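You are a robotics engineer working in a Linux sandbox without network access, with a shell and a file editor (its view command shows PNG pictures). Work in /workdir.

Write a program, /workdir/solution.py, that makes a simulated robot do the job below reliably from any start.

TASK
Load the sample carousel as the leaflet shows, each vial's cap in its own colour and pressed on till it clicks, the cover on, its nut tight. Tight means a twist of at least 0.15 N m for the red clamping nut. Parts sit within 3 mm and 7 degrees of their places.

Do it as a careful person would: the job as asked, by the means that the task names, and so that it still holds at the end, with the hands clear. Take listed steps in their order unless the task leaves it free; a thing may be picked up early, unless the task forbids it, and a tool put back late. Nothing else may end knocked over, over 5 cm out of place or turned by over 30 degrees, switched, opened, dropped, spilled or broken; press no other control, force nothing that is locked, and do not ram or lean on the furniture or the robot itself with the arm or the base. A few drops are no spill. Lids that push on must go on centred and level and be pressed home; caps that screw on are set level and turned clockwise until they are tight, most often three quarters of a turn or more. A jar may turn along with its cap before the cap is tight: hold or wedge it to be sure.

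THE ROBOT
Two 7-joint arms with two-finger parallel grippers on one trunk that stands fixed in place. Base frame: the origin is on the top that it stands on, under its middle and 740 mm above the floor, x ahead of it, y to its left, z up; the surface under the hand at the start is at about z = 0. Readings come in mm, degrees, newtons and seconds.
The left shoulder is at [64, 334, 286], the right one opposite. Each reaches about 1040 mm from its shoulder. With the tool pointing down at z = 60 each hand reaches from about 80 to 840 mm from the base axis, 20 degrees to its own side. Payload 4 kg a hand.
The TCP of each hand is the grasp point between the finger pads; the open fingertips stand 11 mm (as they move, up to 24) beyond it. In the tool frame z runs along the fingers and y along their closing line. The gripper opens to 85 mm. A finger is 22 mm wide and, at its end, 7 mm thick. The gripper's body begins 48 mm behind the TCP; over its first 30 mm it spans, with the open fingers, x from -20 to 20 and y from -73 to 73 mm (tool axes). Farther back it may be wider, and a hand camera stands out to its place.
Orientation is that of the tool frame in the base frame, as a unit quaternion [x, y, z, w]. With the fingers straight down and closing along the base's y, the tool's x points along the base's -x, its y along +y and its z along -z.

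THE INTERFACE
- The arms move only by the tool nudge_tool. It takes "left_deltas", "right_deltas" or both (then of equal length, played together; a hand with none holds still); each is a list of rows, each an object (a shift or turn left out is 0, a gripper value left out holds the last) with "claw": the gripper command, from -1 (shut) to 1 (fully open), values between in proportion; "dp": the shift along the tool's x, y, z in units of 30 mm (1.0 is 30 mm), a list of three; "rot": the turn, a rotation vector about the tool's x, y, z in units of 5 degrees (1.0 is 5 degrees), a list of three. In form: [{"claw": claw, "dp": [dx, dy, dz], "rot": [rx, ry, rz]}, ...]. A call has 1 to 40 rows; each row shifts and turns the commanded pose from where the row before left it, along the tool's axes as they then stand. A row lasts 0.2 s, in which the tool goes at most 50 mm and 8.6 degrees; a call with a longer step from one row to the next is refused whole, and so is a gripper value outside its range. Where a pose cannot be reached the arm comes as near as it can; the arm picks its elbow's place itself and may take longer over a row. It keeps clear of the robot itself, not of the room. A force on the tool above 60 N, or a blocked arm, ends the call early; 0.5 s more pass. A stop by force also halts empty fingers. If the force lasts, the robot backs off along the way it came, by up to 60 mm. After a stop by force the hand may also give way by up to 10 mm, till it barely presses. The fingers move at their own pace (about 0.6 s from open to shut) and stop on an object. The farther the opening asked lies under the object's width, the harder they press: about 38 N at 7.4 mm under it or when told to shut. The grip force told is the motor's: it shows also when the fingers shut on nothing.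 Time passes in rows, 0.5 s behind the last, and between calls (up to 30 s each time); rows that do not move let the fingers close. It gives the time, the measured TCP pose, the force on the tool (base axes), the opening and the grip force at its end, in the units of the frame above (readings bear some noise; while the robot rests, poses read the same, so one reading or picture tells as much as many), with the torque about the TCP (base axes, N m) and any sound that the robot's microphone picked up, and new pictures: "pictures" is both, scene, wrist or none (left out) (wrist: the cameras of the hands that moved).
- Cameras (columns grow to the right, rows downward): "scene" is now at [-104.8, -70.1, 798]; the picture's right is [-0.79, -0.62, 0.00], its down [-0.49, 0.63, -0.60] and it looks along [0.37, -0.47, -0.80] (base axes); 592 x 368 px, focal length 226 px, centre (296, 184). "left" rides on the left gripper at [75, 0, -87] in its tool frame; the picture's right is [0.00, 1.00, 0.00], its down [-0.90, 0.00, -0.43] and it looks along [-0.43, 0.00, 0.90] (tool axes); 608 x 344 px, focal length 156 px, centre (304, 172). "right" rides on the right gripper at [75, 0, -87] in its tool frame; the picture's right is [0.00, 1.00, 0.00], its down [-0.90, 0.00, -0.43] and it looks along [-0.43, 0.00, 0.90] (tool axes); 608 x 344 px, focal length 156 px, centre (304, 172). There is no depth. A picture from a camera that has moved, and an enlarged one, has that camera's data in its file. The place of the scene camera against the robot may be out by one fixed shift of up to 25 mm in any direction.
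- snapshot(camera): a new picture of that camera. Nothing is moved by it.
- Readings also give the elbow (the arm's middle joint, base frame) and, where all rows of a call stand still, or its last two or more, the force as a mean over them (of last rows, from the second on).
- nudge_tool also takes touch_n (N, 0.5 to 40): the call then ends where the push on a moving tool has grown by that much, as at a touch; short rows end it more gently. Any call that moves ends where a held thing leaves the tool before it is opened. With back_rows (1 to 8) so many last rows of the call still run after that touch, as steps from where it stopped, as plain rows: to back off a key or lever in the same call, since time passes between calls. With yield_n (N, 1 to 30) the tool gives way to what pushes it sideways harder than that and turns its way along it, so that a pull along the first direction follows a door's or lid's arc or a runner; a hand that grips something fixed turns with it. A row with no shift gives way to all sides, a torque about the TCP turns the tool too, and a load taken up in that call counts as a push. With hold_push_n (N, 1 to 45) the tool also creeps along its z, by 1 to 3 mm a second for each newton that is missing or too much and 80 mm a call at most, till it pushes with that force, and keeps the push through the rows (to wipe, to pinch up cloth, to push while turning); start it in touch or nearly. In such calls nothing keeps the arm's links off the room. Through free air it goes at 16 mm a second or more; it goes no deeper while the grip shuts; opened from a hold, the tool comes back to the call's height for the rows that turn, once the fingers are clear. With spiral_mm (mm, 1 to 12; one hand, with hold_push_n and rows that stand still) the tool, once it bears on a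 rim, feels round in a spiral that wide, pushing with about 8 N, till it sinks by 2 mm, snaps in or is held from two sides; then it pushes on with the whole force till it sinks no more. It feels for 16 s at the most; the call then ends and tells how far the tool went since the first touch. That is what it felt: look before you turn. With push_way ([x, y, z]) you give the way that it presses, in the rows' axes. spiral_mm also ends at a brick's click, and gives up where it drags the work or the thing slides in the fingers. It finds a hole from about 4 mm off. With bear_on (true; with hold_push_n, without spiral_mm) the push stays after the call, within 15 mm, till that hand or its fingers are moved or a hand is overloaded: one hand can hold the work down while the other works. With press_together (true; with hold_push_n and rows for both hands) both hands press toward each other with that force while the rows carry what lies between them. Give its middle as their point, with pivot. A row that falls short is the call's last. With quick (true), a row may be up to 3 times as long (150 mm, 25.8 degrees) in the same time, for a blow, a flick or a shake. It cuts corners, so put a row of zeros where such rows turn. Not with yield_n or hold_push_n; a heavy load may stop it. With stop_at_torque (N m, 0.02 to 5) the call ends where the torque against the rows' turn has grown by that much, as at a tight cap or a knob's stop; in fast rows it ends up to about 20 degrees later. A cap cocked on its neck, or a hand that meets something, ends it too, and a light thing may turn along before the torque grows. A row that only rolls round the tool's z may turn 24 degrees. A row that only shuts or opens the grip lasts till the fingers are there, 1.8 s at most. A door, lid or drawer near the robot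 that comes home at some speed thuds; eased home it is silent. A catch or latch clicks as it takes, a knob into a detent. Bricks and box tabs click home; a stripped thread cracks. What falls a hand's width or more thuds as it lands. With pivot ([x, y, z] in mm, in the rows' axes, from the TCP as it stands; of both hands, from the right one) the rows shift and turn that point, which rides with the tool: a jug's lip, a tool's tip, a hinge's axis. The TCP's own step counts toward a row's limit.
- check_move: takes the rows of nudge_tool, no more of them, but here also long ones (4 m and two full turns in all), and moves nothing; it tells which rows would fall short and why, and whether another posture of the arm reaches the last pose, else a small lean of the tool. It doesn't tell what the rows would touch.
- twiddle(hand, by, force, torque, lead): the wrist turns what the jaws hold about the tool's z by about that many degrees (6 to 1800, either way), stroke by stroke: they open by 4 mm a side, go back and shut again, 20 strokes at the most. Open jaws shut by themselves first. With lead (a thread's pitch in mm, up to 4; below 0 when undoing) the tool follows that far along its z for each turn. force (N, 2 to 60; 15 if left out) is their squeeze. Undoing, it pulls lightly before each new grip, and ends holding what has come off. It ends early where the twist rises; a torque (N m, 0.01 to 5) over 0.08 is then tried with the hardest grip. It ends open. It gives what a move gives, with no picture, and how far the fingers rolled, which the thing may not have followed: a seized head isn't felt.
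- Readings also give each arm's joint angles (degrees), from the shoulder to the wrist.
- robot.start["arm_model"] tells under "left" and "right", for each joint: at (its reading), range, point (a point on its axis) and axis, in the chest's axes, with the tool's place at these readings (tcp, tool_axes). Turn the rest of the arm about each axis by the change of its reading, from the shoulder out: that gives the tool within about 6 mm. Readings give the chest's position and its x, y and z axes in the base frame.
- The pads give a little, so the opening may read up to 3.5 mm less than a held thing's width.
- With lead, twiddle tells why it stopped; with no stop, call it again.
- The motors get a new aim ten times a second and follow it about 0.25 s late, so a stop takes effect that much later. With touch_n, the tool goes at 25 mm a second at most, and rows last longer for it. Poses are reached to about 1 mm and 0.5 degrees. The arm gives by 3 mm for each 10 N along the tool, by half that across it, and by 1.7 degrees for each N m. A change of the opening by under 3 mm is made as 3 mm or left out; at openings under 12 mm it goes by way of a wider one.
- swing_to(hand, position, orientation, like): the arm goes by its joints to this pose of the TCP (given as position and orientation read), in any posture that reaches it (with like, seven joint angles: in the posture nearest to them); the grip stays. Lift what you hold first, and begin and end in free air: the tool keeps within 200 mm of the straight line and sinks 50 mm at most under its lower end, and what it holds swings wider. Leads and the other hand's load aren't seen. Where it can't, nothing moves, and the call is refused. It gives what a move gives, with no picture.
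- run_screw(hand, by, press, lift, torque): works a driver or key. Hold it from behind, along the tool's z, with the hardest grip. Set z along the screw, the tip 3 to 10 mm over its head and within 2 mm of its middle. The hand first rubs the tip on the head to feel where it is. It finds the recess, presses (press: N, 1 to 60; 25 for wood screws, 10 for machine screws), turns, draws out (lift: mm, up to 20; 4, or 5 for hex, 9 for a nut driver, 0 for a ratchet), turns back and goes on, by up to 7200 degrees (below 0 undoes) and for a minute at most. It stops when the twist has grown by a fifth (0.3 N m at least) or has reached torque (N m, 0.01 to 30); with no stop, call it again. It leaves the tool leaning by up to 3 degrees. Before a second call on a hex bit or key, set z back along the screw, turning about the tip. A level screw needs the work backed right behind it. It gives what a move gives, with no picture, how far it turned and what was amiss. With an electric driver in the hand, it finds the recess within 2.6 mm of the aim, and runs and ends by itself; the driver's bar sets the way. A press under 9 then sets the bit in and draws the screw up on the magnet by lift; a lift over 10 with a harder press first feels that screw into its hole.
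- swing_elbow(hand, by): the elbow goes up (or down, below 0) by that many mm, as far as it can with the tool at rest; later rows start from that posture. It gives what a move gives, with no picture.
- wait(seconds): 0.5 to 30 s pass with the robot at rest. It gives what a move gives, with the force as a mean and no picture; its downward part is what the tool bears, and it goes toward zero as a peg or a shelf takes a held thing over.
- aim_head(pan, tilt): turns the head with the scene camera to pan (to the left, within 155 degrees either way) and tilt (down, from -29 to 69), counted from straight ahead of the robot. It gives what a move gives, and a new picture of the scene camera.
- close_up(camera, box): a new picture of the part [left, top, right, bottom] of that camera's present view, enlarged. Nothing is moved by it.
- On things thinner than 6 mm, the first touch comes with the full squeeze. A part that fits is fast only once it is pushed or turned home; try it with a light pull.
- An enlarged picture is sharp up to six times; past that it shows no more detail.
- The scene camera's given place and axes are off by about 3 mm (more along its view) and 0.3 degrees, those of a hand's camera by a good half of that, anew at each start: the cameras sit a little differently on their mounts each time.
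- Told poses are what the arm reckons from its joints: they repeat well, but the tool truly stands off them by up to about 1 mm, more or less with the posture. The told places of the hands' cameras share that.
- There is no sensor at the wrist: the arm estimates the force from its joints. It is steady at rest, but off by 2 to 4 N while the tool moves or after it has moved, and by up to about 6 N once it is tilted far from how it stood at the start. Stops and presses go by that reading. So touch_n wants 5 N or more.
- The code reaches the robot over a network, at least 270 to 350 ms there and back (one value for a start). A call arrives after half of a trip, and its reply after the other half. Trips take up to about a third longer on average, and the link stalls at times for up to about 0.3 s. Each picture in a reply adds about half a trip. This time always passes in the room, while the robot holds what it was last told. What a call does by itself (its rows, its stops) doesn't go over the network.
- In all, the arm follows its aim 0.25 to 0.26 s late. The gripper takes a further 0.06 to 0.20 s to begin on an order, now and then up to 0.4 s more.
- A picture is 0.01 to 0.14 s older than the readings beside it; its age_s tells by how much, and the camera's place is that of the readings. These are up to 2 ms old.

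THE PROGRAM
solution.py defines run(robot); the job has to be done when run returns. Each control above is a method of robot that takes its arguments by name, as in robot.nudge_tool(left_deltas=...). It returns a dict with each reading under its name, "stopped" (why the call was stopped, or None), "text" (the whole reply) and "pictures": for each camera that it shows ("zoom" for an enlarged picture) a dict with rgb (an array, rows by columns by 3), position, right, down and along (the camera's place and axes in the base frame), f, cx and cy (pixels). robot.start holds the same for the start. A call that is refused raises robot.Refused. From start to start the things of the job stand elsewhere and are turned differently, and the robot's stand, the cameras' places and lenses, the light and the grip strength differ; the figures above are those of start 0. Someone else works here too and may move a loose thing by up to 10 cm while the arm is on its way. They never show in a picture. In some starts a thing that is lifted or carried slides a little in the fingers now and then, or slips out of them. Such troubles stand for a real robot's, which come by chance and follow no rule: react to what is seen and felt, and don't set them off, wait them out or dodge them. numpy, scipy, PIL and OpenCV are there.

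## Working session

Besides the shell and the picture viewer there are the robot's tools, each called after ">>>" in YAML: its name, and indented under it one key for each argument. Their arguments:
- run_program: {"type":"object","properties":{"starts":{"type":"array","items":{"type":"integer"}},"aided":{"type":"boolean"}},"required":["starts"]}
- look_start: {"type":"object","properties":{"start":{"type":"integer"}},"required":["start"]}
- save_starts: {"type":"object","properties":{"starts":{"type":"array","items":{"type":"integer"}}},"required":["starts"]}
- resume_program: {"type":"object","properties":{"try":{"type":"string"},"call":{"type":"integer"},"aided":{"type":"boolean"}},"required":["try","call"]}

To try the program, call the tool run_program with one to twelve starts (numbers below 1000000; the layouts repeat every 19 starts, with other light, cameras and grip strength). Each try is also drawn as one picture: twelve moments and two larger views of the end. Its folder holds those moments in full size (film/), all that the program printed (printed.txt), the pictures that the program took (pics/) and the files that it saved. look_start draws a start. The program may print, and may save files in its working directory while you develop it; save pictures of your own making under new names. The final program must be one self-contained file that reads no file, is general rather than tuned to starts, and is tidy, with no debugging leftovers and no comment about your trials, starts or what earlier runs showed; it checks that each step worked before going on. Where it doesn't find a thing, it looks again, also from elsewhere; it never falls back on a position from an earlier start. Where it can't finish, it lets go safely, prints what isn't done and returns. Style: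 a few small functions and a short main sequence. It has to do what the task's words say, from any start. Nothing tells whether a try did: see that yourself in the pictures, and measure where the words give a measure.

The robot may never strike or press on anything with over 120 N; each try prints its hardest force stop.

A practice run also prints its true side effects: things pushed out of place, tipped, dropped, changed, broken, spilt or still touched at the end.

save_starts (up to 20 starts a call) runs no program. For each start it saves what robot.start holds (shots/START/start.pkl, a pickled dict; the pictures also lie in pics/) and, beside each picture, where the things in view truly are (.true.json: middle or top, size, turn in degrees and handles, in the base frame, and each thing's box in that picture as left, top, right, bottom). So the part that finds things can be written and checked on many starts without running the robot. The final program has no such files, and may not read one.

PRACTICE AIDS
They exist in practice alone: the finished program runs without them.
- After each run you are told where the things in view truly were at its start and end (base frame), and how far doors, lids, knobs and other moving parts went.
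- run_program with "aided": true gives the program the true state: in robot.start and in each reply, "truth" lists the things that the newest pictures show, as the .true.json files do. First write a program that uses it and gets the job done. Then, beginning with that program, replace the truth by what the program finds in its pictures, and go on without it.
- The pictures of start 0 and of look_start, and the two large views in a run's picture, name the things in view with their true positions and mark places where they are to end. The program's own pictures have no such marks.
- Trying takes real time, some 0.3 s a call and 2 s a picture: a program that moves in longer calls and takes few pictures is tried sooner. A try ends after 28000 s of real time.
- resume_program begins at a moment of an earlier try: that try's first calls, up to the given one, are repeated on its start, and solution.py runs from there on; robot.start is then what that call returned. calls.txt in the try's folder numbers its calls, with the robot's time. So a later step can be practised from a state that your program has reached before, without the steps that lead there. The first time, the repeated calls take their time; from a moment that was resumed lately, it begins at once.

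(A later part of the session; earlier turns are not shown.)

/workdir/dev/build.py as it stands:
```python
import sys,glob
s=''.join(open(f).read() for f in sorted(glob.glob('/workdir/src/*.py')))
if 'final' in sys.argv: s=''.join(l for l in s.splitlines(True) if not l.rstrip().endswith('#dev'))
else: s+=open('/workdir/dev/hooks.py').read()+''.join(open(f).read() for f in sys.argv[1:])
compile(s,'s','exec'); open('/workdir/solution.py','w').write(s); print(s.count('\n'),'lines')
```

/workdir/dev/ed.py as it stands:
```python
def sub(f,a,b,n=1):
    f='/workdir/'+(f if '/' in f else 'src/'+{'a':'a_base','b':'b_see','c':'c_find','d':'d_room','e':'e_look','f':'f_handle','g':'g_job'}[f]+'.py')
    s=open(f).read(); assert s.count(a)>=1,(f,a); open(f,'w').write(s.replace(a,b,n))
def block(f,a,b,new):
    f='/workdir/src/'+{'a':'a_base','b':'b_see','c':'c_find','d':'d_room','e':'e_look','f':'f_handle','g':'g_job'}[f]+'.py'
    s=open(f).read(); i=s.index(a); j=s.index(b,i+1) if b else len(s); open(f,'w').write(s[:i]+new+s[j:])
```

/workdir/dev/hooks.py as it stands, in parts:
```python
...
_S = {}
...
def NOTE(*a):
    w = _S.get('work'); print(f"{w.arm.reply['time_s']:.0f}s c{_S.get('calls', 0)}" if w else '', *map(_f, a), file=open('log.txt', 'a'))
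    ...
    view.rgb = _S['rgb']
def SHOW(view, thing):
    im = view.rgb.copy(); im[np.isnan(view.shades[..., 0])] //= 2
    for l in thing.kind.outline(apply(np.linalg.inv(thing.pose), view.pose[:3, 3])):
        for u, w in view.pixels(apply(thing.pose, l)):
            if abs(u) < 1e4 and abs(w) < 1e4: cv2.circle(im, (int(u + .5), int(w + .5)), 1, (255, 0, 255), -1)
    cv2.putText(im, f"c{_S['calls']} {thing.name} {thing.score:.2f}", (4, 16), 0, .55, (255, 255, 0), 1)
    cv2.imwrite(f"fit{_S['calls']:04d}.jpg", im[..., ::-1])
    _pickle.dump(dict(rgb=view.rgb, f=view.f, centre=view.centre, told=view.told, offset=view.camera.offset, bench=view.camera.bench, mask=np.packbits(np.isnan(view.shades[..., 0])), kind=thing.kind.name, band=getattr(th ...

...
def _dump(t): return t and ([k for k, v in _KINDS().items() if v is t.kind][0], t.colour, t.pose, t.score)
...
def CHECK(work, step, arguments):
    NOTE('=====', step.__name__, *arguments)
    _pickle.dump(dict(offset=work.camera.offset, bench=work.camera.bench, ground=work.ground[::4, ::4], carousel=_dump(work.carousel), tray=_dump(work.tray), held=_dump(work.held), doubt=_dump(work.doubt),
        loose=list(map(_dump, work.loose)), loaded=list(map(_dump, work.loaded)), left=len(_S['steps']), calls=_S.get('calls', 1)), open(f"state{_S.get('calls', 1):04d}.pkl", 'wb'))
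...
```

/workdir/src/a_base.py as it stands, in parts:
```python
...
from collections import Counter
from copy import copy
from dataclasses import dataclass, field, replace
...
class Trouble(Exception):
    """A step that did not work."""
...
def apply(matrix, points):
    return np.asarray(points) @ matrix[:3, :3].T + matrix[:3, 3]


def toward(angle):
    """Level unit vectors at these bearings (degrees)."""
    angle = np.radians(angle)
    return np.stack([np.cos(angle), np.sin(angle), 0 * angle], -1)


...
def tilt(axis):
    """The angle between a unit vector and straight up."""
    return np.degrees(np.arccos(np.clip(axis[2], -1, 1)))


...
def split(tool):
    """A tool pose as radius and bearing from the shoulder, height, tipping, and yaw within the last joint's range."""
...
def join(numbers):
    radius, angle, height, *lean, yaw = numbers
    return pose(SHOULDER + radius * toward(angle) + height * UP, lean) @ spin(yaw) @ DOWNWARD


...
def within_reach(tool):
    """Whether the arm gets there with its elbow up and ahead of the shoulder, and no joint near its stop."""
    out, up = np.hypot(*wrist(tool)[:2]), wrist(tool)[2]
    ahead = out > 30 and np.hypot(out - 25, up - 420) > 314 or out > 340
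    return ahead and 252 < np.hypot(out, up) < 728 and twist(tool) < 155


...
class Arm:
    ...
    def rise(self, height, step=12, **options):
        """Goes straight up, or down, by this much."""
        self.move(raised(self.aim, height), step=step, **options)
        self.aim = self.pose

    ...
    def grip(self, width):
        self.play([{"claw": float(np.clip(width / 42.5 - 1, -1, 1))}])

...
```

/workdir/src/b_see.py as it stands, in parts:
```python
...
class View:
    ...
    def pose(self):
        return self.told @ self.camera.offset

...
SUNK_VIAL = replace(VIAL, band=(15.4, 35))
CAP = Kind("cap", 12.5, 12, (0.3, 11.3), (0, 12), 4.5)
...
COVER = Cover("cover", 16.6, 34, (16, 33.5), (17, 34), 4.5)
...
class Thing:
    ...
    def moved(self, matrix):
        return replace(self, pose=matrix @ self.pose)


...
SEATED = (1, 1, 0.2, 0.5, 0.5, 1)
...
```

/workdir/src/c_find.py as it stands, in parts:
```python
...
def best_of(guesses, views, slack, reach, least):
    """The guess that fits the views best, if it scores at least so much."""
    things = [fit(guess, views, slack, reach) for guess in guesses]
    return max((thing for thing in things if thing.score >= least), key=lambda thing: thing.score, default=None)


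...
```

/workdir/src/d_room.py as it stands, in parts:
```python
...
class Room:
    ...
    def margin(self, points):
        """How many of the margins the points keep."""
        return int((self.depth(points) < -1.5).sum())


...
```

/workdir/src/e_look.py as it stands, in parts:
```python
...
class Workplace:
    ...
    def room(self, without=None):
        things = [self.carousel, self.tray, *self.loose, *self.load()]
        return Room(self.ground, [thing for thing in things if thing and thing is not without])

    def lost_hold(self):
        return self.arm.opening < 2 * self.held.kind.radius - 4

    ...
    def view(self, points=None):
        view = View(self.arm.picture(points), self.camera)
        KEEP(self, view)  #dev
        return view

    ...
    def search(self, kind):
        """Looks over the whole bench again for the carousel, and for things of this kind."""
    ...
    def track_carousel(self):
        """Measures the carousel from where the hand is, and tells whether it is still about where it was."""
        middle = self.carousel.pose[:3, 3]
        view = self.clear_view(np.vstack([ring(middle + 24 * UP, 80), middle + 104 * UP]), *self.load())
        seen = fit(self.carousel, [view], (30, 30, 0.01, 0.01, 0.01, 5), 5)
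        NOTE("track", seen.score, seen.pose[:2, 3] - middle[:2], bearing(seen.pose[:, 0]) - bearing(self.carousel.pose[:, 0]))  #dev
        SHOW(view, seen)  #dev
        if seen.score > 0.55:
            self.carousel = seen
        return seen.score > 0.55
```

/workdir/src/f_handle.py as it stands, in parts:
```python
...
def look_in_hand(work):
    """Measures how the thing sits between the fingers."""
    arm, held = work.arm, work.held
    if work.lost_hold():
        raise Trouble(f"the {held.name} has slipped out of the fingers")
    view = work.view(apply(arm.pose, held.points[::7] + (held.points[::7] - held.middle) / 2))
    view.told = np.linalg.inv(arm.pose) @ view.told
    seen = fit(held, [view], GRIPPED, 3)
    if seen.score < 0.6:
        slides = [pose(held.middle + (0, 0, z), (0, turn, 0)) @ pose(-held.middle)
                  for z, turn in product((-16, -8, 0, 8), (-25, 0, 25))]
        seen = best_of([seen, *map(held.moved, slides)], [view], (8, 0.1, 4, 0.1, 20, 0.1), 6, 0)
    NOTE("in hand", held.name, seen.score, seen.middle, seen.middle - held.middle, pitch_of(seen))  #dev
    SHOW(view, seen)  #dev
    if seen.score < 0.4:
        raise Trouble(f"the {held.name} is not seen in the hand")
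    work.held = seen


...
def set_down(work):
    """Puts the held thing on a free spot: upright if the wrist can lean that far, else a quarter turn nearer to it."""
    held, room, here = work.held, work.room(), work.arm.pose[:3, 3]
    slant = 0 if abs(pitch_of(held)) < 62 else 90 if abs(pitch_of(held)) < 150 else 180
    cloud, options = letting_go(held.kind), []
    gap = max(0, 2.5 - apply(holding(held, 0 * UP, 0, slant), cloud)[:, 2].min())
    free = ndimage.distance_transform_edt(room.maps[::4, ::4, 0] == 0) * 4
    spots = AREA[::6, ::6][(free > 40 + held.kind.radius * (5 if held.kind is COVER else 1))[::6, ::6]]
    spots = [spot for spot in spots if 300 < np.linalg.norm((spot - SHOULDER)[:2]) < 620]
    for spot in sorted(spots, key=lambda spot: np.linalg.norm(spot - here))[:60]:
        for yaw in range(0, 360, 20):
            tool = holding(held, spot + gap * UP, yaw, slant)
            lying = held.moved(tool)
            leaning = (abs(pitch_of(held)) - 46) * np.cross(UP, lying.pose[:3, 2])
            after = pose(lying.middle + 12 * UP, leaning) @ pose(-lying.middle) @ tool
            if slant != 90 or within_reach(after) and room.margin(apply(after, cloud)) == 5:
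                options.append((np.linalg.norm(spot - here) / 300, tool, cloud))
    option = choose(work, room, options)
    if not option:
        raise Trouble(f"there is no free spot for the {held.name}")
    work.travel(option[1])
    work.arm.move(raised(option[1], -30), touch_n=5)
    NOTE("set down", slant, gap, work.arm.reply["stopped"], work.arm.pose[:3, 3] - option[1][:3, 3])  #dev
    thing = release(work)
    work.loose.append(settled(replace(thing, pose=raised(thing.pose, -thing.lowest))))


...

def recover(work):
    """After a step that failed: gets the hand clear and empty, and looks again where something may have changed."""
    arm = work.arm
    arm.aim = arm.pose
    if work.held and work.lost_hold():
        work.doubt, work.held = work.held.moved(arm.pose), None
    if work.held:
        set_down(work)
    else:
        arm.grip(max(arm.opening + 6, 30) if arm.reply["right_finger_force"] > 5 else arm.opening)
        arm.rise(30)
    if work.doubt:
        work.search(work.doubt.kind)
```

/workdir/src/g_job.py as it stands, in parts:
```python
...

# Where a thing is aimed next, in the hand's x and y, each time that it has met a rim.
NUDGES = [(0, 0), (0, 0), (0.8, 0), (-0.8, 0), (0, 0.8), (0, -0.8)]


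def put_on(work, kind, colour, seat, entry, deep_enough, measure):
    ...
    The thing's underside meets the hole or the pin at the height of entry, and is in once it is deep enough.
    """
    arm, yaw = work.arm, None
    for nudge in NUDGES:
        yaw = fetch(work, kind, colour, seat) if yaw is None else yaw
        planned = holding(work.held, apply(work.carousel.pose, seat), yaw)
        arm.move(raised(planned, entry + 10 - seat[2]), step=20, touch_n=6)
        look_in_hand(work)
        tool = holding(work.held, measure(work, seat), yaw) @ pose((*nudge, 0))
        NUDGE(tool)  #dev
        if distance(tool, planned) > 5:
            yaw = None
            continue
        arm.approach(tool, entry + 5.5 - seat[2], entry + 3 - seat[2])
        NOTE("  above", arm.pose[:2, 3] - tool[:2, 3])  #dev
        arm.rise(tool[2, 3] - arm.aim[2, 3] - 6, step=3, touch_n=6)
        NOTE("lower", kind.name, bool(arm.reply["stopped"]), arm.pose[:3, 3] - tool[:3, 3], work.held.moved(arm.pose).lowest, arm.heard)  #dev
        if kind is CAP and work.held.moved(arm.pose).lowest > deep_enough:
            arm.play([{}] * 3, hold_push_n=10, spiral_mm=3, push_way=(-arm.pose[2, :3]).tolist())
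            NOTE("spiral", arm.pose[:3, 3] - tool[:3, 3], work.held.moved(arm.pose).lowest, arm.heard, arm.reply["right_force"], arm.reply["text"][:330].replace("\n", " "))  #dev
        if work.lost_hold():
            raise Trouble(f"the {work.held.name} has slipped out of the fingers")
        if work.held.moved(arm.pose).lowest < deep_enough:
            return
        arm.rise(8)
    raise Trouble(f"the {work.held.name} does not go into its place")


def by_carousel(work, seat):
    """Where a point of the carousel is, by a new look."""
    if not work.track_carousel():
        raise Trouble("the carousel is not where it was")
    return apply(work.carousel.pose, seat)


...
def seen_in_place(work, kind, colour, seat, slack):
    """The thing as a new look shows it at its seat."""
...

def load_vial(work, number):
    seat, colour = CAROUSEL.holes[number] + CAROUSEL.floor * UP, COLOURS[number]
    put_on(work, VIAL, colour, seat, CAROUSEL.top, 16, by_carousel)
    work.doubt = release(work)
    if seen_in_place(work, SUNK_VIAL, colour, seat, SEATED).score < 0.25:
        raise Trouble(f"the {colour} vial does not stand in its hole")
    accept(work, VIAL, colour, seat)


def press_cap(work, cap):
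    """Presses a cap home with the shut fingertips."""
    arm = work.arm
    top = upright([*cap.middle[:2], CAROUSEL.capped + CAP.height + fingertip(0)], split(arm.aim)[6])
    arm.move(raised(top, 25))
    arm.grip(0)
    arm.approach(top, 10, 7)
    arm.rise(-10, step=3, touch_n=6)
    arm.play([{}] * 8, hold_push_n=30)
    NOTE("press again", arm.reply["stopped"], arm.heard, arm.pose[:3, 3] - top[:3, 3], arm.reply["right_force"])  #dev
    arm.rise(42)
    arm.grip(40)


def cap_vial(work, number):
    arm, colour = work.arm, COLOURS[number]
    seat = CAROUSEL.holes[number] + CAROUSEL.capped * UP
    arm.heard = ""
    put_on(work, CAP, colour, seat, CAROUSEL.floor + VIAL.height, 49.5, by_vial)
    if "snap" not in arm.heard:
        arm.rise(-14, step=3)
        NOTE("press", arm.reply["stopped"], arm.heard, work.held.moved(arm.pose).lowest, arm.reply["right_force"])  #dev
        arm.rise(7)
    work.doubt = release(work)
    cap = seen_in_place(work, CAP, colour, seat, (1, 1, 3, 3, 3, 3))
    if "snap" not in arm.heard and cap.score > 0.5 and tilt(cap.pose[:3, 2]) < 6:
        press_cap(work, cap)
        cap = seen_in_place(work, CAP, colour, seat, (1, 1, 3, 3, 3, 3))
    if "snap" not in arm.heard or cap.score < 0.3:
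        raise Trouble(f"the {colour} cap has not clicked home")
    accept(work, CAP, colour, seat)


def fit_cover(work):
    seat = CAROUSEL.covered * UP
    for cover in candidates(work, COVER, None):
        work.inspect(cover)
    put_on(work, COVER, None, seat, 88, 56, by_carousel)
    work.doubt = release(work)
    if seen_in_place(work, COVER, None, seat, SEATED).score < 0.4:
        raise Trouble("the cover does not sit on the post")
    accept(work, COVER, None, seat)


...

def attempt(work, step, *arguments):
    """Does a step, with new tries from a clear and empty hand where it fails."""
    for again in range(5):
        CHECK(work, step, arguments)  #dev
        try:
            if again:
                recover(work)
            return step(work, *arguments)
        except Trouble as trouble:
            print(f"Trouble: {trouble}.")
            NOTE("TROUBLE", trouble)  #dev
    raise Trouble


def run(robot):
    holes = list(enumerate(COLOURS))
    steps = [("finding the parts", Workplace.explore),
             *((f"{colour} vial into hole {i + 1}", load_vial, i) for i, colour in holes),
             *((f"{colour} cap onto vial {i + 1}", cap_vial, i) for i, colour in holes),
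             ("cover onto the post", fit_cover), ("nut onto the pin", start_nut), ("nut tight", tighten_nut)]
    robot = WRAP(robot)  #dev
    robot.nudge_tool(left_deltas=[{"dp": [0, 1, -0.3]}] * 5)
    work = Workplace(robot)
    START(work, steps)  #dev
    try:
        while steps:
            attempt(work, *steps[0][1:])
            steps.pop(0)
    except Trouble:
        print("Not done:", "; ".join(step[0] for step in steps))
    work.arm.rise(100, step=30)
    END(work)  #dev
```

View /workdir/pics/m.png

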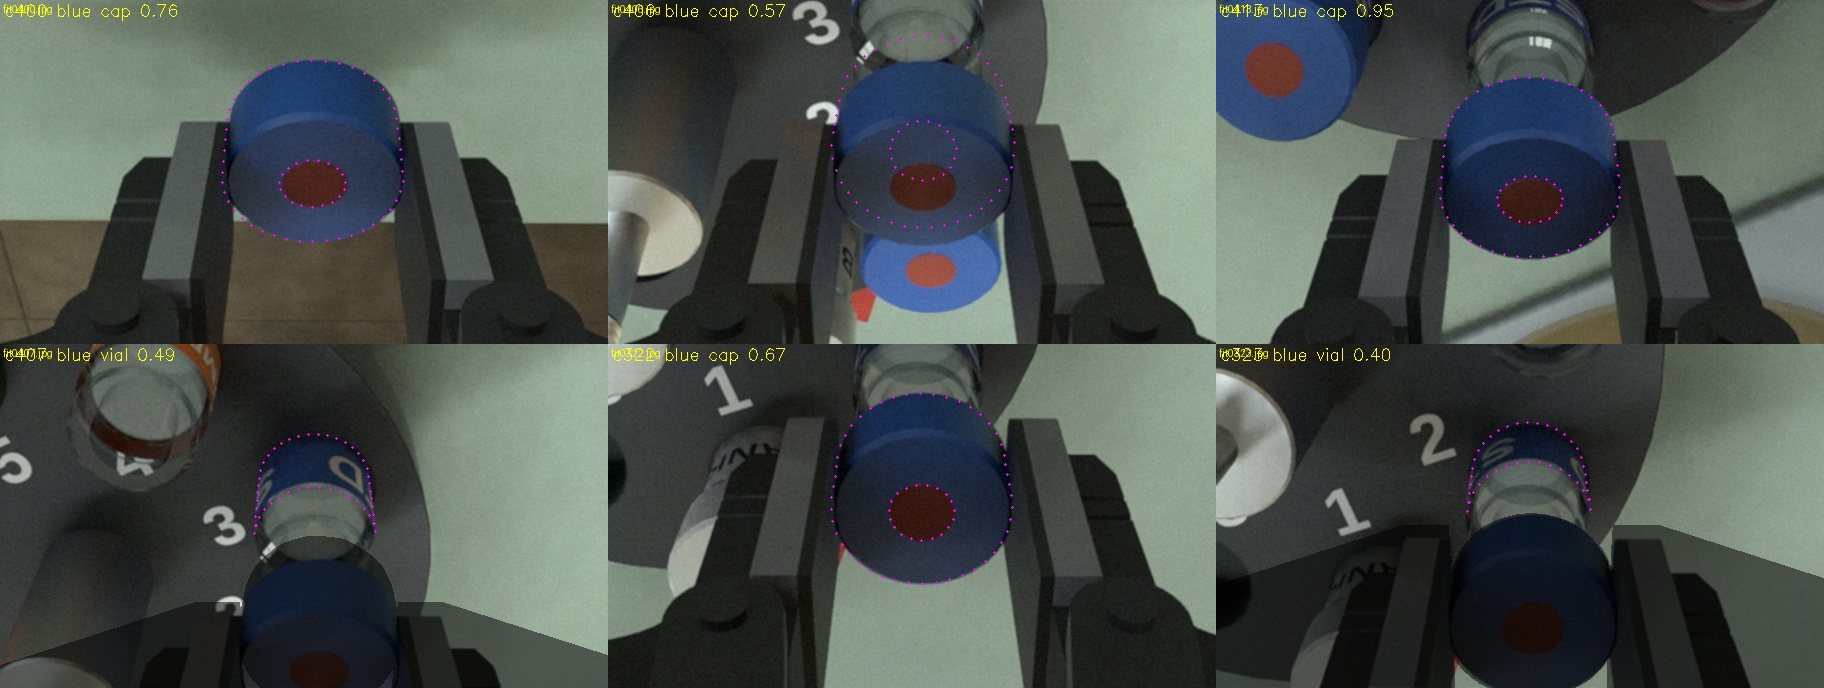

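```bash
cd /workdir && df -h . | tail -1 && python - <<'EOF'
exec(open('/workdir/dev/ed.py').read())
block('g','        if kind is CAP and work.held','        if work.lost_hold','''        if kind is CAP:
            look_in_hand(work)
''')
sub('g','''        if work.held.moved(arm.pose).lowest < deep_enough:
            return
''','''        thing = work.held.moved(arm.pose)
        if thing.lowest < deep_enough and tilt(thing.pose[:3, 2]) < 6:
            return
''')
sub('g','''# Where a thing is aimed next, in the hand's x and y, each time that it has met a rim.
NUDGES = [(0, 0), (0, 0), (0.8, 0), (-0.8, 0), (0, 0.8), (0, -0.8)]
''','''# By how much a thing's aim is shifted, try after try, as long as it meets a rim.
NUDGES = np.vstack([np.zeros((2, 3)), 0.9 * toward(np.arange(5) * 144), 1.6 * toward(np.arange(7) * 154)])
''')
sub('g','measure(work, seat), yaw) @ pose((*nudge, 0))','measure(work, seat) + nudge, yaw)')
sub('g','''    if seen_in_place(work, SUNK_VIAL, colour, seat, SEATED).score < 0.25:''','''    by_carousel(work, seat)
    if seen_in_place(work, SUNK_VIAL, colour, seat, SEATED).score < 0.25:''')
sub('g','''    if seen_in_place(work, COVER,''','''    by_carousel(work, seat)
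    if seen_in_place(work, COVER,''')
sub('f','''        seen = best_of([seen, *map(held.moved, slides)], [view], (8, 0.1, 4, 0.1, 20, 0.1), 6, 0)
''','''        seen = best_of(map(held.moved, slides), [view], (8, 0.1, 4, 0.1, 20, 0.1), 6, seen.score + 0.2) or seen
''')
sub('f','if seen.score < 0.4:\n        raise Trouble(f"the {held.name} is not seen','if seen.score < 0.3:\n        raise Trouble(f"the {held.name} is not seen')
sub('f','''    SHOW(view, seen)  #dev
    if seen.score < 0.3:
        raise Trouble(f"the {held.name} is not seen''','''    SHOW(view, seen, held, "hand")  #dev
    if seen.score < 0.3:
        raise Trouble(f"the {held.name} is not seen''')
sub('f','SHOW(view, seen)  #dev','SHOW(view, seen, part, "hover")  #dev')
sub('g','SHOW(view, seen)  #dev','SHOW(view, seen, expected, "place")  #dev')
sub('e','SHOW(view, seen)  #dev','SHOW(view, seen, self.carousel, "track")  #dev')
sub('f','''            if slant != 90 or within_reach(after) and room.margin(apply(after, cloud)) == 5:
                options.append((np.linalg.norm(spot - here) / 300, tool, cloud))
''','''            awkward = slant == 90 and not (within_reach(after) and room.margin(apply(after, cloud)) == 5)
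            options.append((np.linalg.norm(spot - here) / 300 + 5 * awkward, tool, cloud))
''')
block('f','def recover',None,'''def let_go(work):
    """After a step that failed: gets the hand clear and empty."""
    arm = work.arm
    arm.aim = arm.pose
    if work.held and work.lost_hold():
        work.doubt, work.held = work.held.moved(arm.pose), None
    if work.held:
        set_down(work)
    else:
        arm.grip(max(arm.opening + 6, 30) if arm.reply["right_finger_force"] > 5 else arm.opening)
        arm.rise(30)
''')
block('g','def attempt','def run','''def attempt(work, step, *arguments):
    """Does a step and tells whether it worked; where it fails, clears the hand, looks again and tries anew."""
    for again in range(5):
        CHECK(work, step, arguments)  #dev
        try:
            if again:
                let_go(work)
            if work.doubt:
                work.search(work.doubt.kind)
            step(work, *arguments)
            return True
        except (Trouble, work.arm.robot.Refused) as trouble:
            print(f"Trouble: {trouble}.")
            NOTE("TROUBLE", trouble)  #dev
    return False


''')
block('g','    try:\n        while steps','    work.arm.rise(100','''    while steps and attempt(work, *steps[0][1:]):
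        steps.pop(0)
    if steps:
        print("Not done:", "; ".join(step[0] for step in steps))
        with suppress(Trouble, robot.Refused):
            let_go(work)
''')
sub('a','from copy import copy','from contextlib import suppress\nfrom copy import copy')
s=open('dev/hooks.py').read()
s=s.replace('def SHOW(view, thing):','def SHOW(view, thing, prior=None, what=None):')
a=s.index('    _pickle.dump(dict(rgb=view.rgb'); b=s.index('\n',a)
s=s[:a]+'''    _pickle.dump(dict(jpg=cv2.imencode('.png', view.rgb)[1], f=view.f, centre=view.centre, told=view.told, offset=view.camera.offset, bench=view.camera.bench, mask=np.packbits(np.isnan(view.shades[..., 0])), seen=_dump(thing), prior=_dump(prior), what=what), open(f"fit{_S['calls']:04d}.pkl", 'wb'))'''+s[b:]
open('dev/hooks.py','w').write(s)
EOF
python dev/build.py
cat > dev/st.py <<'EOF'
"""short statistics of runs: python dev/st.py 024"""
import sys,glob,re,numpy as np
for d in sorted(glob.glob(f'/workdir/runs/{sys.argv[1]}_*'),key=lambda d:int(d.split('start')[-1])):
    L=open(d+'/log.txt').read().splitlines(); T=' '.join(L)
    def sc(p): v=[float(x) for l in L for x in re.findall(p,l)]; return f'{min(v):.2f}' if v else '-'
    tries={}; cur=None
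    for l in L:
        if '=====' in l: cur=l.split('===== ')[1]
        if ' lower ' in l: tries[cur]=tries.get(cur,0)+1
    print(d.split('/')[-1],L[-1].split()[:2],'grip',re.findall(r'gripped \S+ (\d+)',T)[:1],'retries',{k.replace('load_vial ','v').replace('cap_vial ','c'):v for k,v in tries.items() if v>1},
      'setdown',T.count('set down'),'again',T.count('press again'),'min hover',sc(r'hover .*\) \S+ (\S+) \('),'hand',sc(r'in hand [a-z ]+ (\d\S+)'),'place',sc(r'in place [a-z ]+ (\d\S+)'),'track',sc(r'track (\S+)'),'feel',re.findall(r'feel \[\S[^\]]*\] (\S+)',T))
    for l in L:
        if 'TROUBLE' in l or '   arm' in l and ('thud' in l or 'reach' in l or 'stopped' in l and 'torque' not in l): print('     ',l[:190])
EOF
```

```text
/dev/vda        252G  3.0G   79G   4% /
1373 lines
```

>>> run_program:
  starts: [1,2,4,6,8,9,10,11,12,13]

```text
start 1: the program ran to its end; ended at 1032 s after 622 calls; force stops 0; side effects: none; picture: runs/024_start1/film.png
truly, at the start (base frame, mm): sample carousel middle [533.0, -562.0, 50.0], turned 131.0 degrees; white vial middle [377.0, -419.0, 30.0], turned -45.0 degrees; blue vial middle [292.0, -364.0, 24.0], turned 25.0 degrees; blue vial middle [366.0, -537.0, 30.0], turned -48.0 degrees; orange vial middle [346.0, -388.0, 30.0], turned -45.0 degrees; green vial middle [472.0, -449.0, 30.0], turned -45.0 degrees; orange vial middle [327.0, -314.0, 24.0], turned 19.0 degrees; orange vial middle [441.0, -418.0, 30.0], turned -45.0 degrees; carousel cover middle [678.0, -774.0, 23.0], turned 134.0 degrees; white snap cap middle [261.0, -413.0, 6.0], turned 38.0 degrees; blue snap cap middle [281.0, -453.0, 12.0], turned 135.0 degrees; blue snap cap middle [343.0, -453.0, 12.0], turned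 135.0 degrees; orange snap cap middle [267.0, -494.0, 6.0], turned 132.0 degrees; green snap cap middle [312.0, -484.0, 12.0], turned 135.0 degrees; orange snap cap middle [312.0, -422.0, 12.0], turned 135.0 degrees; orange snap cap middle [401.0, -492.0, 12.0], turned 26.0 degrees
truly, at the end (base frame, mm): sample carousel middle [535.0, -562.0, 50.0], turned 132.0 degrees; white vial middle [569.0, -532.0, 31.0], turned -167.0 degrees; blue vial middle [533.0, -515.0, 31.0], turned -35.0 degrees; blue vial middle [495.0, -527.0, 31.0], turned -35.0 degrees; orange vial middle [527.0, -618.0, 31.0], turned 77.0 degrees; green vial middle [491.0, -601.0, 31.0], turned 51.0 degrees; orange vial middle [564.0, -605.0, 31.0], turned -160.0 degrees; orange vial middle [478.0, -563.0, 31.0], turned -3.0 degrees; carousel cover middle [530.0, -566.0, 69.0], turned 141.0 degrees; white snap cap middle [569.0, -532.0, 51.0], turned -34.0 degrees; blue snap cap middle [495.0, -527.0, 51.0], turned -159.0 degrees; blue snap cap middle [533.0, -515.0, 51.0], turned 180.0 degrees; orange snap cap middle [478.0, -563.0, 51.0], turned 103.0 degrees; green snap cap middle [491.0, -601.0, 51.0], turned 157.0 degrees; orange snap cap middle [527.0, -618.0, 51.0], turned -162.0 degrees; orange snap cap middle [564.0, -605.0, 51.0], turned 105.0 degrees

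start 2: the program ran to its end; ended at 1007 s after 607 calls; force stops 0; side effects: none; picture: runs/024_start2/film.png
truly, at the start (base frame, mm): sample carousel middle [542.0, -581.0, 50.0], turned 66.0 degrees; white vial middle [377.0, -419.0, 30.0], turned -45.0 degrees; blue vial middle [378.0, -356.0, 30.0], turned -45.0 degrees; blue vial middle [408.0, -450.0, 30.0], turned -45.0 degrees; orange vial middle [255.0, -383.0, 24.0], turned 169.0 degrees; green vial middle [472.0, -449.0, 30.0], turned -45.0 degrees; orange vial middle [409.0, -387.0, 30.0], turned -45.0 degrees; orange vial middle [441.0, -418.0, 30.0], turned -45.0 degrees; carousel cover middle [663.0, -774.0, 23.0], turned 153.0 degrees; white snap cap middle [374.0, -484.0, 12.0], turned 135.0 degrees; blue snap cap middle [281.0, -453.0, 12.0], turned 135.0 degrees; blue snap cap middle [345.0, -299.0, 6.0], turned -41.0 degrees; orange snap cap middle [372.0, -552.0, 12.0], turned -67.0 degrees; green snap cap middle [312.0, -484.0, 12.0], turned 135.0 degrees; orange snap cap middle [306.0, -401.0, 12.0], turned -60.0 degrees; orange snap cap middle [342.0, -453.0, 12.0], turned 45.0 degrees
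truly, at the end (base frame, mm): sample carousel middle [544.0, -581.0, 50.0], turned 66.0 degrees; white vial middle [586.0, -599.0, 31.0], turned 134.0 degrees; blue vial middle [587.0, -559.0, 31.0], turned -158.0 degrees; blue vial middle [559.0, -531.0, 31.0], turned -123.0 degrees; orange vial middle [519.0, -530.0, 31.0], turned 143.0 degrees; green vial middle [491.0, -558.0, 31.0], turned -25.0 degrees; orange vial middle [490.0, -597.0, 31.0], turned 19.0 degrees; orange vial middle [517.0, -627.0, 31.0], turned 71.0 degrees; carousel cover middle [539.0, -578.0, 69.0], turned 158.0 degrees; white snap cap middle [586.0, -599.0, 51.0], turned 60.0 degrees; blue snap cap middle [559.0, -531.0, 51.0], turned 45.0 degrees; blue snap cap middle [587.0, -559.0, 51.0], turned -179.0 degrees; orange snap cap middle [490.0, -597.0, 51.0], turned 80.0 degrees; green snap cap middle [491.0, -558.0, 51.0], turned 84.0 degrees; orange snap cap middle [517.0, -627.0, 51.0], turned -30.0 degrees; orange snap cap middle [519.0, -530.0, 51.0], turned -28.0 degrees

start 4: the program ran to its end; ended at 1036 s after 622 calls; force stops 0; side effects: none; picture: runs/024_start4/film.png
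truly, at the start (base frame, mm): sample carousel middle [563.0, -590.0, 50.0], turned -129.0 degrees; white vial middle [377.0, -419.0, 30.0], turned -45.0 degrees; blue vial middle [378.0, -356.0, 30.0], turned -45.0 degrees; blue vial middle [408.0, -450.0, 30.0], turned -45.0 degrees; orange vial middle [359.0, -297.0, 24.0], turned 109.0 degrees; green vial middle [472.0, -449.0, 30.0], turned -45.0 degrees; orange vial middle [409.0, -387.0, 30.0], turned -45.0 degrees; orange vial middle [441.0, -418.0, 30.0], turned -45.0 degrees; carousel cover middle [639.0, -794.0, 23.0], turned 146.0 degrees; white snap cap middle [364.0, -510.0, 12.0], turned 41.0 degrees; blue snap cap middle [253.0, -426.0, 6.0], turned 77.0 degrees; blue snap cap middle [333.0, -432.0, 12.0], turned -132.0 degrees; orange snap cap middle [327.0, -543.0, 9.0], turned 76.0 degrees; green snap cap middle [312.0, -484.0, 12.0], turned 135.0 degrees; orange snap cap middle [293.0, -389.0, 6.0], turned 71.0 degrees; orange snap cap middle [314.0, -336.0, 6.0], turned 142.0 degrees
truly, at the end (base frame, mm): sample carousel middle [564.0, -590.0, 50.0], turned -130.0 degrees; white vial middle [529.0, -561.0, 31.0], turned -74.0 degrees; blue vial middle [517.0, -599.0, 31.0], turned 3.0 degrees; blue vial middle [535.0, -634.0, 31.0], turned 29.0 degrees; orange vial middle [602.0, -554.0, 31.0], turned 6.0 degrees; green vial middle [609.0, -628.0, 31.0], turned 153.0 degrees; orange vial middle [573.0, -646.0, 31.0], turned 86.0 degrees; orange vial middle [620.0, -590.0, 31.0], turned -170.0 degrees; carousel cover middle [569.0, -595.0, 69.0], turned 166.0 degrees; white snap cap middle [529.0, -561.0, 51.0], turned -19.0 degrees; blue snap cap middle [517.0, -599.0, 51.0], turned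 163.0 degrees; blue snap cap middle [535.0, -634.0, 51.0], turned -139.0 degrees; orange snap cap middle [602.0, -554.0, 51.0], turned -69.0 degrees; green snap cap middle [609.0, -628.0, 51.0], turned -90.0 degrees; orange snap cap middle [620.0, -590.0, 51.0], turned -46.0 degrees; orange snap cap middle [573.0, -646.0, 51.0], turned -83.0 degrees

start 6: the program ran to its end; ended at 1099 s after 669 calls; force stops 0; side effects: none; picture: runs/024_start6/film.png
truly, at the start (base frame, mm): sample carousel middle [513.0, -617.0, 50.0], turned -143.0 degrees; white vial middle [377.0, -419.0, 30.0], turned -45.0 degrees; blue vial middle [378.0, -356.0, 30.0], turned -45.0 degrees; blue vial middle [408.0, -450.0, 30.0], turned -45.0 degrees; orange vial middle [346.0, -388.0, 30.0], turned -45.0 degrees; green vial middle [510.0, -404.0, 11.0], turned 139.0 degrees; orange vial middle [409.0, -387.0, 30.0], turned -45.0 degrees; orange vial middle [282.0, -369.0, 24.0], turned 135.0 degrees; carousel cover middle [686.0, -756.0, 23.0], turned 125.0 degrees; white snap cap middle [350.0, -495.0, 12.0], turned 46.0 degrees; blue snap cap middle [298.0, -526.0, 6.0], turned -144.0 degrees; blue snap cap middle [313.0, -326.0, 6.0], turned 94.0 degrees; orange snap cap middle [380.0, -558.0, 12.0], turned -93.0 degrees; green snap cap middle [247.0, -476.0, 6.0], turned 4.0 degrees; orange snap cap middle [312.0, -422.0, 12.0], turned 135.0 degrees; orange snap cap middle [241.0, -408.0, 6.0], turned 7.0 degrees
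truly, at the end (base frame, mm): sample carousel middle [514.0, -618.0, 50.0], turned -144.0 degrees; white vial middle [487.0, -581.0, 31.0], turned -84.0 degrees; blue vial middle [467.0, -615.0, 31.0], turned -12.0 degrees; blue vial middle [476.0, -653.0, 31.0], turned 44.0 degrees; orange vial middle [569.0, -630.0, 31.0], turned 168.0 degrees; green vial middle [549.0, -664.0, 31.0], turned 75.0 degrees; orange vial middle [560.0, -591.0, 31.0], turned -139.0 degrees; carousel cover middle [518.0, -623.0, 69.0], turned 124.0 degrees; white snap cap middle [487.0, -581.0, 51.0], turned -63.0 degrees; blue snap cap middle [467.0, -615.0, 51.0], turned -172.0 degrees; blue snap cap middle [476.0, -653.0, 51.0], turned 154.0 degrees; orange snap cap middle [569.0, -630.0, 51.0], turned -179.0 degrees; green snap cap middle [549.0, -664.0, 51.0], turned -21.0 degrees; orange snap cap middle [560.0, -591.0, 51.0], turned -31.0 degrees; orange snap cap middle [510.0, -674.0, 51.0], turned 141.0 degrees; red clamping nut middle [517.0, -622.0, 96.0], turned 84.0 degrees

start 8: the program ran to its end; ended at 1104 s after 673 calls; force stops 0; side effects: none; picture: runs/024_start8/film.png
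truly, at the start (base frame, mm): sample carousel middle [490.0, -645.0, 50.0], turned -142.0 degrees; white vial middle [377.0, -419.0, 30.0], turned -45.0 degrees; blue vial middle [378.0, -356.0, 30.0], turned -45.0 degrees; blue vial middle [330.0, -339.0, 24.0], turned -1.0 degrees; orange vial middle [346.0, -388.0, 30.0], turned -45.0 degrees; green vial middle [472.0, -449.0, 30.0], turned -45.0 degrees; orange vial middle [355.0, -292.0, 24.0], turned -100.0 degrees; orange vial middle [441.0, -418.0, 30.0], turned -45.0 degrees; carousel cover middle [680.0, -756.0, 23.0], turned 123.0 degrees; white snap cap middle [374.0, -484.0, 12.0], turned 135.0 degrees; blue snap cap middle [241.0, -433.0, 6.0], turned -107.0 degrees; blue snap cap middle [343.0, -453.0, 12.0], turned 135.0 degrees; orange snap cap middle [361.0, -578.0, 9.0], turned 139.0 degrees; green snap cap middle [312.0, -484.0, 12.0], turned 135.0 degrees; orange snap cap middle [270.0, -385.0, 6.0], turned 4.0 degrees; orange snap cap middle [405.0, -515.0, 12.0], turned 135.0 degrees
truly, at the end (base frame, mm): sample carousel middle [491.0, -645.0, 50.0], turned -141.0 degrees; white vial middle [463.0, -609.0, 31.0], turned -67.0 degrees; blue vial middle [443.0, -645.0, 31.0], turned -29.0 degrees; blue vial middle [454.0, -683.0, 31.0], turned 95.0 degrees; orange vial middle [546.0, -656.0, 31.0], turned 171.0 degrees; green vial middle [527.0, -691.0, 31.0], turned 150.0 degrees; orange vial middle [535.0, -618.0, 31.0], turned 146.0 degrees; orange vial middle [489.0, -702.0, 31.0], turned 70.0 degrees; carousel cover middle [495.0, -651.0, 69.0], turned 117.0 degrees; white snap cap middle [463.0, -609.0, 51.0], turned 44.0 degrees; blue snap cap middle [443.0, -645.0, 51.0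], turned 32.0 degrees; blue snap cap middle [454.0, -683.0, 51.0], turned -168.0 degrees; orange snap cap middle [535.0, -618.0, 51.0], turned -8.0 degrees; green snap cap middle [527.0, -691.0, 51.0], turned -101.0 degrees; orange snap cap middle [546.0, -656.0, 51.0], turned -128.0 degrees; orange snap cap middle [489.0, -702.0, 51.0], turned -162.0 degrees
Trouble: the arm was stopped on its way: stopped in row 8 (right hand): the held thing left the tool; the commanded pose is now the measured one.

start 9: the program ran to its end; ended at 1121 s after 722 calls; force stops 0; side effects: none; picture: runs/024_start9/film.png
truly, at the start (base frame, mm): sample carousel middle [518.0, -600.0, 50.0], turned 66.0 degrees; white vial middle [377.0, -419.0, 30.0], turned -45.0 degrees; blue vial middle [378.0, -356.0, 30.0], turned -45.0 degrees; blue vial middle [408.0, -450.0, 30.0], turned -45.0 degrees; orange vial middle [346.0, -388.0, 30.0], turned -45.0 degrees; green vial middle [380.0, -548.0, 30.0], turned -82.0 degrees; orange vial middle [254.0, -392.0, 24.0], turned 166.0 degrees; orange vial middle [441.0, -418.0, 30.0], turned -45.0 degrees; carousel cover middle [679.0, -751.0, 23.0], turned 134.0 degrees; white snap cap middle [343.0, -296.0, 6.0], turned -36.0 degrees; blue snap cap middle [255.0, -455.0, 11.0], turned 2.0 degrees; blue snap cap middle [343.0, -453.0, 12.0], turned 135.0 degrees; orange snap cap middle [343.0, -515.0, 12.0], turned 135.0 degrees; green snap cap middle [304.0, -530.0, 6.0], turned 46.0 degrees; orange snap cap middle [312.0, -422.0, 12.0], turned 135.0 degrees; orange snap cap middle [286.0, -354.0, 6.0], turned 68.0 degrees
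truly, at the end (base frame, mm): sample carousel middle [519.0, -600.0, 50.0], turned 67.0 degrees; white vial middle [562.0, -618.0, 31.0], turned 148.0 degrees; blue vial middle [562.0, -578.0, 31.0], turned -169.0 degrees; blue vial middle [534.0, -550.0, 31.0], turned -119.0 degrees; orange vial middle [493.0, -645.0, 31.0], turned 74.0 degrees; green vial middle [466.0, -577.0, 31.0], turned -45.0 degrees; orange vial middle [495.0, -549.0, 31.0], turned 147.0 degrees; orange vial middle [466.0, -617.0, 31.0], turned 27.0 degrees; carousel cover middle [514.0, -598.0, 69.0], turned 134.0 degrees; white snap cap middle [562.0, -618.0, 51.0], turned 143.0 degrees; blue snap cap middle [534.0, -550.0, 51.0], turned 5.0 degrees; blue snap cap middle [562.0, -578.0, 51.0], turned 114.0 degrees; orange snap cap middle [495.0, -549.0, 51.0], turned 43.0 degrees; green snap cap middle [466.0, -577.0, 51.0], turned 3.0 degrees; orange snap cap middle [493.0, -645.0, 51.0], turned 160.0 degrees; orange snap cap middle [466.0, -617.0, 51.0], turned 122.0 degrees

start 10: the program ran to its end; ended at 1128 s after 735 calls; force stops 0; side effects: none; picture: runs/024_start10/film.png
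truly, at the start (base frame, mm): sample carousel middle [489.0, -503.0, 50.0], turned -114.0 degrees; white vial middle [282.0, -215.0, 24.0], turned 90.0 degrees; blue vial middle [299.0, -302.0, 30.0], turned -44.0 degrees; blue vial middle [330.0, -396.0, 30.0], turned -44.0 degrees; orange vial middle [267.0, -335.0, 30.0], turned -44.0 degrees; green vial middle [394.0, -394.0, 30.0], turned -44.0 degrees; orange vial middle [331.0, -332.0, 30.0], turned -44.0 degrees; orange vial middle [362.0, -363.0, 30.0], turned -44.0 degrees; carousel cover middle [627.0, -668.0, 23.0], turned 141.0 degrees; white snap cap middle [297.0, -430.0, 12.0], turned 136.0 degrees; blue snap cap middle [203.0, -400.0, 12.0], turned 136.0 degrees; blue snap cap middle [190.0, -346.0, 6.0], turned 47.0 degrees; orange snap cap middle [307.0, -525.0, 9.0], turned 158.0 degrees; green snap cap middle [163.0, -377.0, 6.0], turned 45.0 degrees; orange snap cap middle [246.0, -250.0, 6.0], turned 46.0 degrees; orange snap cap middle [328.0, -461.0, 12.0], turned 136.0 degrees
truly, at the end (base frame, mm): sample carousel middle [489.0, -504.0, 50.0], turned -112.0 degrees; white vial middle [447.0, -487.0, 31.0], turned 37.0 degrees; blue vial middle [475.0, -554.0, 31.0], turned 63.0 degrees; blue vial middle [447.0, -526.0, 31.0], turned -2.0 degrees; orange vial middle [515.0, -458.0, 31.0], turned -123.0 degrees; green vial middle [543.0, -526.0, 31.0], turned 154.0 degrees; orange vial middle [543.0, -486.0, 31.0], turned -167.0 degrees; orange vial middle [515.0, -555.0, 31.0], turned -62.0 degrees; carousel cover middle [495.0, -507.0, 69.0], turned 147.0 degrees; white snap cap middle [447.0, -487.0, 51.0], turned 105.0 degrees; blue snap cap middle [447.0, -526.0, 51.0],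 turned -157.0 degrees; blue snap cap middle [475.0, -554.0, 51.0], turned 162.0 degrees; orange snap cap middle [515.0, -458.0, 51.0], turned 126.0 degrees; green snap cap middle [543.0, -526.0, 51.0], turned 136.0 degrees; orange snap cap middle [515.0, -555.0, 51.0], turned 11.0 degrees; orange snap cap middle [543.0, -486.0, 51.0], turned -29.0 degrees

start 11: the program ran to its end; ended at 1608 s after 736 calls; force stops 0; side effects: none; picture: runs/024_start11/film.png
truly, at the start (base frame, mm): sample carousel middle [465.0, -665.0, 50.0], turned -125.0 degrees; white vial middle [377.0, -419.0, 30.0], turned -45.0 degrees; blue vial middle [425.0, -317.0, 11.0], turned 138.0 degrees; blue vial middle [408.0, -450.0, 30.0], turned -45.0 degrees; orange vial middle [345.0, -309.0, 24.0], turned 117.0 degrees; green vial middle [472.0, -449.0, 30.0], turned -45.0 degrees; orange vial middle [307.0, -333.0, 24.0], turned 126.0 degrees; orange vial middle [441.0, -418.0, 30.0], turned -45.0 degrees; carousel cover middle [663.0, -762.0, 23.0], turned 143.0 degrees; white snap cap middle [374.0, -484.0, 12.0], turned 135.0 degrees; blue snap cap middle [281.0, -453.0, 12.0], turned 135.0 degrees; blue snap cap middle [343.0, -453.0, 12.0], turned 135.0 degrees; orange snap cap middle [357.0, -552.0, 12.0], turned -132.0 degrees; green snap cap middle [302.0, -511.0, 11.0], turned 95.0 degrees; orange snap cap middle [291.0, -404.0, 11.0], turned -84.0 degrees; orange snap cap middle [405.0, -516.0, 12.0], turned 135.0 degrees
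truly, at the end (base frame, mm): sample carousel middle [465.0, -665.0, 50.0], turned -125.0 degrees; white vial middle [427.0, -638.0, 31.0], turned -61.0 degrees; blue vial middle [645.0, -306.0, 27.0], turned -35.0 degrees; blue vial middle [418.0, -678.0, 31.0], turned -2.0 degrees; orange vial middle [345.0, -309.0, 24.0], turned 117.0 degrees; green vial middle [472.0, -449.0, 30.0], turned -45.0 degrees; orange vial middle [307.0, -333.0, 24.0], turned 126.0 degrees; orange vial middle [441.0, -418.0, 30.0], turned -45.0 degrees; carousel cover middle [663.0, -762.0, 23.0], turned 143.0 degrees; white snap cap middle [374.0, -484.0, 12.0], turned 135.0 degrees; blue snap cap middle [281.0, -453.0, 12.0], turned 135.0 degrees; blue snap cap middle [343.0, -453.0, 12.0], turned 135.0 degrees; orange snap cap middle [357.0, -552.0, 12.0], turned -132.0 degrees; green snap cap middle [302.0, -511.0, 11.0], turned 95.0 degrees; orange snap cap middle [291.0, -403.0, 11.0], turned -84.0 degrees; orange snap cap middle [405.0, -515.0, 12.0], turned 135.0 degrees
Trouble: the blue vial was not found.
Trouble: the blue vial was not found.
Trouble: the blue vial was not found.
Trouble: the blue vial was not found.
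Trouble: the blue vial was not found.
Not done: blue vial into hole 3; orange vial into hole 4; green vial into hole 5; orange vial into hole 6; orange vial into hole 7; white cap onto vial 1; blue cap onto vial 2; blue cap onto vial 3; orange cap onto vial 4; green cap onto vial 5; orange cap onto vial 6; orange cap onto vial 7; cover onto the post; nut onto the pin; nut tight

start 12: the program ran to its end; ended at 1026 s after 599 calls; force stops 0; side effects: none; picture: runs/024_start12/film.png
truly, at the start (base frame, mm): sample carousel middle [555.0, -579.0, 50.0], turned -128.0 degrees; white vial middle [377.0, -419.0, 30.0], turned -45.0 degrees; blue vial middle [378.0, -356.0, 30.0], turned -45.0 degrees; blue vial middle [408.0, -450.0, 30.0], turned -45.0 degrees; orange vial middle [274.0, -380.0, 24.0], turned -39.0 degrees; green vial middle [472.0, -449.0, 30.0], turned -45.0 degrees; orange vial middle [409.0, -387.0, 30.0], turned -45.0 degrees; orange vial middle [441.0, -418.0, 30.0], turned -45.0 degrees; carousel cover middle [670.0, -733.0, 23.0], turned 137.0 degrees; white snap cap middle [374.0, -484.0, 12.0], turned 135.0 degrees; blue snap cap middle [281.0, -453.0, 12.0], turned 135.0 degrees; blue snap cap middle [343.0, -453.0, 12.0], turned 135.0 degrees; orange snap cap middle [339.0, -554.0, 10.0], turned -23.0 degrees; green snap cap middle [312.0, -484.0, 12.0], turned 135.0 degrees; orange snap cap middle [345.0, -317.0, 6.0], turned -164.0 degrees; orange snap cap middle [405.0, -515.0, 12.0], turned 135.0 degrees
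truly, at the end (base frame, mm): sample carousel middle [556.0, -579.0, 50.0], turned -127.0 degrees; white vial middle [519.0, -551.0, 31.0], turned -73.0 degrees; blue vial middle [509.0, -590.0, 31.0], turned -4.0 degrees; blue vial middle [529.0, -624.0, 31.0], turned 43.0 degrees; orange vial middle [592.0, -541.0, 31.0], turned -121.0 degrees; green vial middle [602.0, -614.0, 31.0], turned 155.0 degrees; orange vial middle [567.0, -634.0, 31.0], turned 84.0 degrees; orange vial middle [612.0, -576.0, 31.0], turned -170.0 degrees; carousel cover middle [561.0, -583.0, 69.0], turned 143.0 degrees; white snap cap middle [519.0, -551.0, 51.0], turned 60.0 degrees; blue snap cap middle [509.0, -590.0, 51.0], turned 0.0 degrees; blue snap cap middle [529.0, -624.0, 51.0], turned 163.0 degrees; orange snap cap middle [592.0, -541.0, 51.0], turned -169.0 degrees; green snap cap middle [602.0, -614.0, 51.0], turned -90.0 degrees; orange snap cap middle [567.0, -634.0, 51.0], turned 1.0 degrees; orange snap cap middle [612.0, -576.0, 51.0], turned -66.0 degrees

start 13: the program ran to its end; ended at 1807 s after 855 calls; force stops 0; side effects: none; picture: runs/024_start13/film.png
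truly, at the start (base frame, mm): sample carousel middle [502.0, -623.0, 50.0], turned -51.0 degrees; white vial middle [377.0, -419.0, 30.0], turned -45.0 degrees; blue vial middle [295.0, -361.0, 24.0], turned 176.0 degrees; blue vial middle [414.0, -502.0, 27.0], turned 97.0 degrees; orange vial middle [346.0, -388.0, 30.0], turned -45.0 degrees; green vial middle [471.0, -449.0, 30.0], turned -45.0 degrees; orange vial middle [412.0, -307.0, 11.0], turned 132.0 degrees; orange vial middle [441.0, -418.0, 30.0], turned -45.0 degrees; carousel cover middle [648.0, -771.0, 23.0], turned 141.0 degrees; white snap cap middle [374.0, -484.0, 12.0], turned 135.0 degrees; blue snap cap middle [244.0, -446.0, 9.0], turned -22.0 degrees; blue snap cap middle [344.0, -331.0, 6.0], turned 45.0 degrees; orange snap cap middle [378.0, -579.0, 10.0], turned 14.0 degrees; green snap cap middle [312.0, -484.0, 12.0], turned 135.0 degrees; orange snap cap middle [312.0, -422.0, 12.0], turned 135.0 degrees; orange snap cap middle [250.0, -391.0, 6.0], turned 125.0 degrees
truly, at the end (base frame, mm): sample carousel middle [502.0, -623.0, 50.0], turned -51.0 degrees; white vial middle [466.0, -651.0, 31.0], turned 1.0 degrees; blue vial middle [501.0, -671.0, 31.0], turned 134.0 degrees; blue vial middle [539.0, -660.0, 31.0], turned 118.0 degrees; orange vial middle [512.0, -568.0, 31.0], turned -103.0 degrees; green vial middle [547.0, -587.0, 31.0], turned -143.0 degrees; orange vial middle [78.0, -33.0, 11.0], turned -70.0 degrees; orange vial middle [558.0, -625.0, 31.0], turned 168.0 degrees; carousel cover middle [648.0, -771.0, 23.0], turned 141.0 degrees; white snap cap middle [374.0, -484.0, 12.0], turned 135.0 degrees; blue snap cap middle [244.0, -446.0, 9.0], turned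 -22.0 degrees; blue snap cap middle [344.0, -331.0, 6.0], turned 45.0 degrees; orange snap cap middle [378.0, -579.0, 10.0], turned 15.0 degrees; green snap cap middle [312.0, -484.0, 12.0], turned 135.0 degrees; orange snap cap middle [312.0, -422.0, 12.0], turned 135.0 degrees; orange snap cap middle [250.0, -391.0, 6.0], turned 125.0 degrees
Trouble: the blue vial is not seen in the hand.
Trouble: the blue vial is not where it was.
Trouble: the orange vial was not found.
Trouble: the orange vial was not found.
Trouble: the orange vial was not found.
Trouble: the orange vial was not found.
Trouble: the orange vial was not found.
Not done: orange vial into hole 7; white cap onto vial 1; blue cap onto vial 2; blue cap onto vial 3; orange cap onto vial 4; green cap onto vial 5; orange cap onto vial 6; orange cap onto vial 7; cover onto the post; nut onto the pin; nut tight
```

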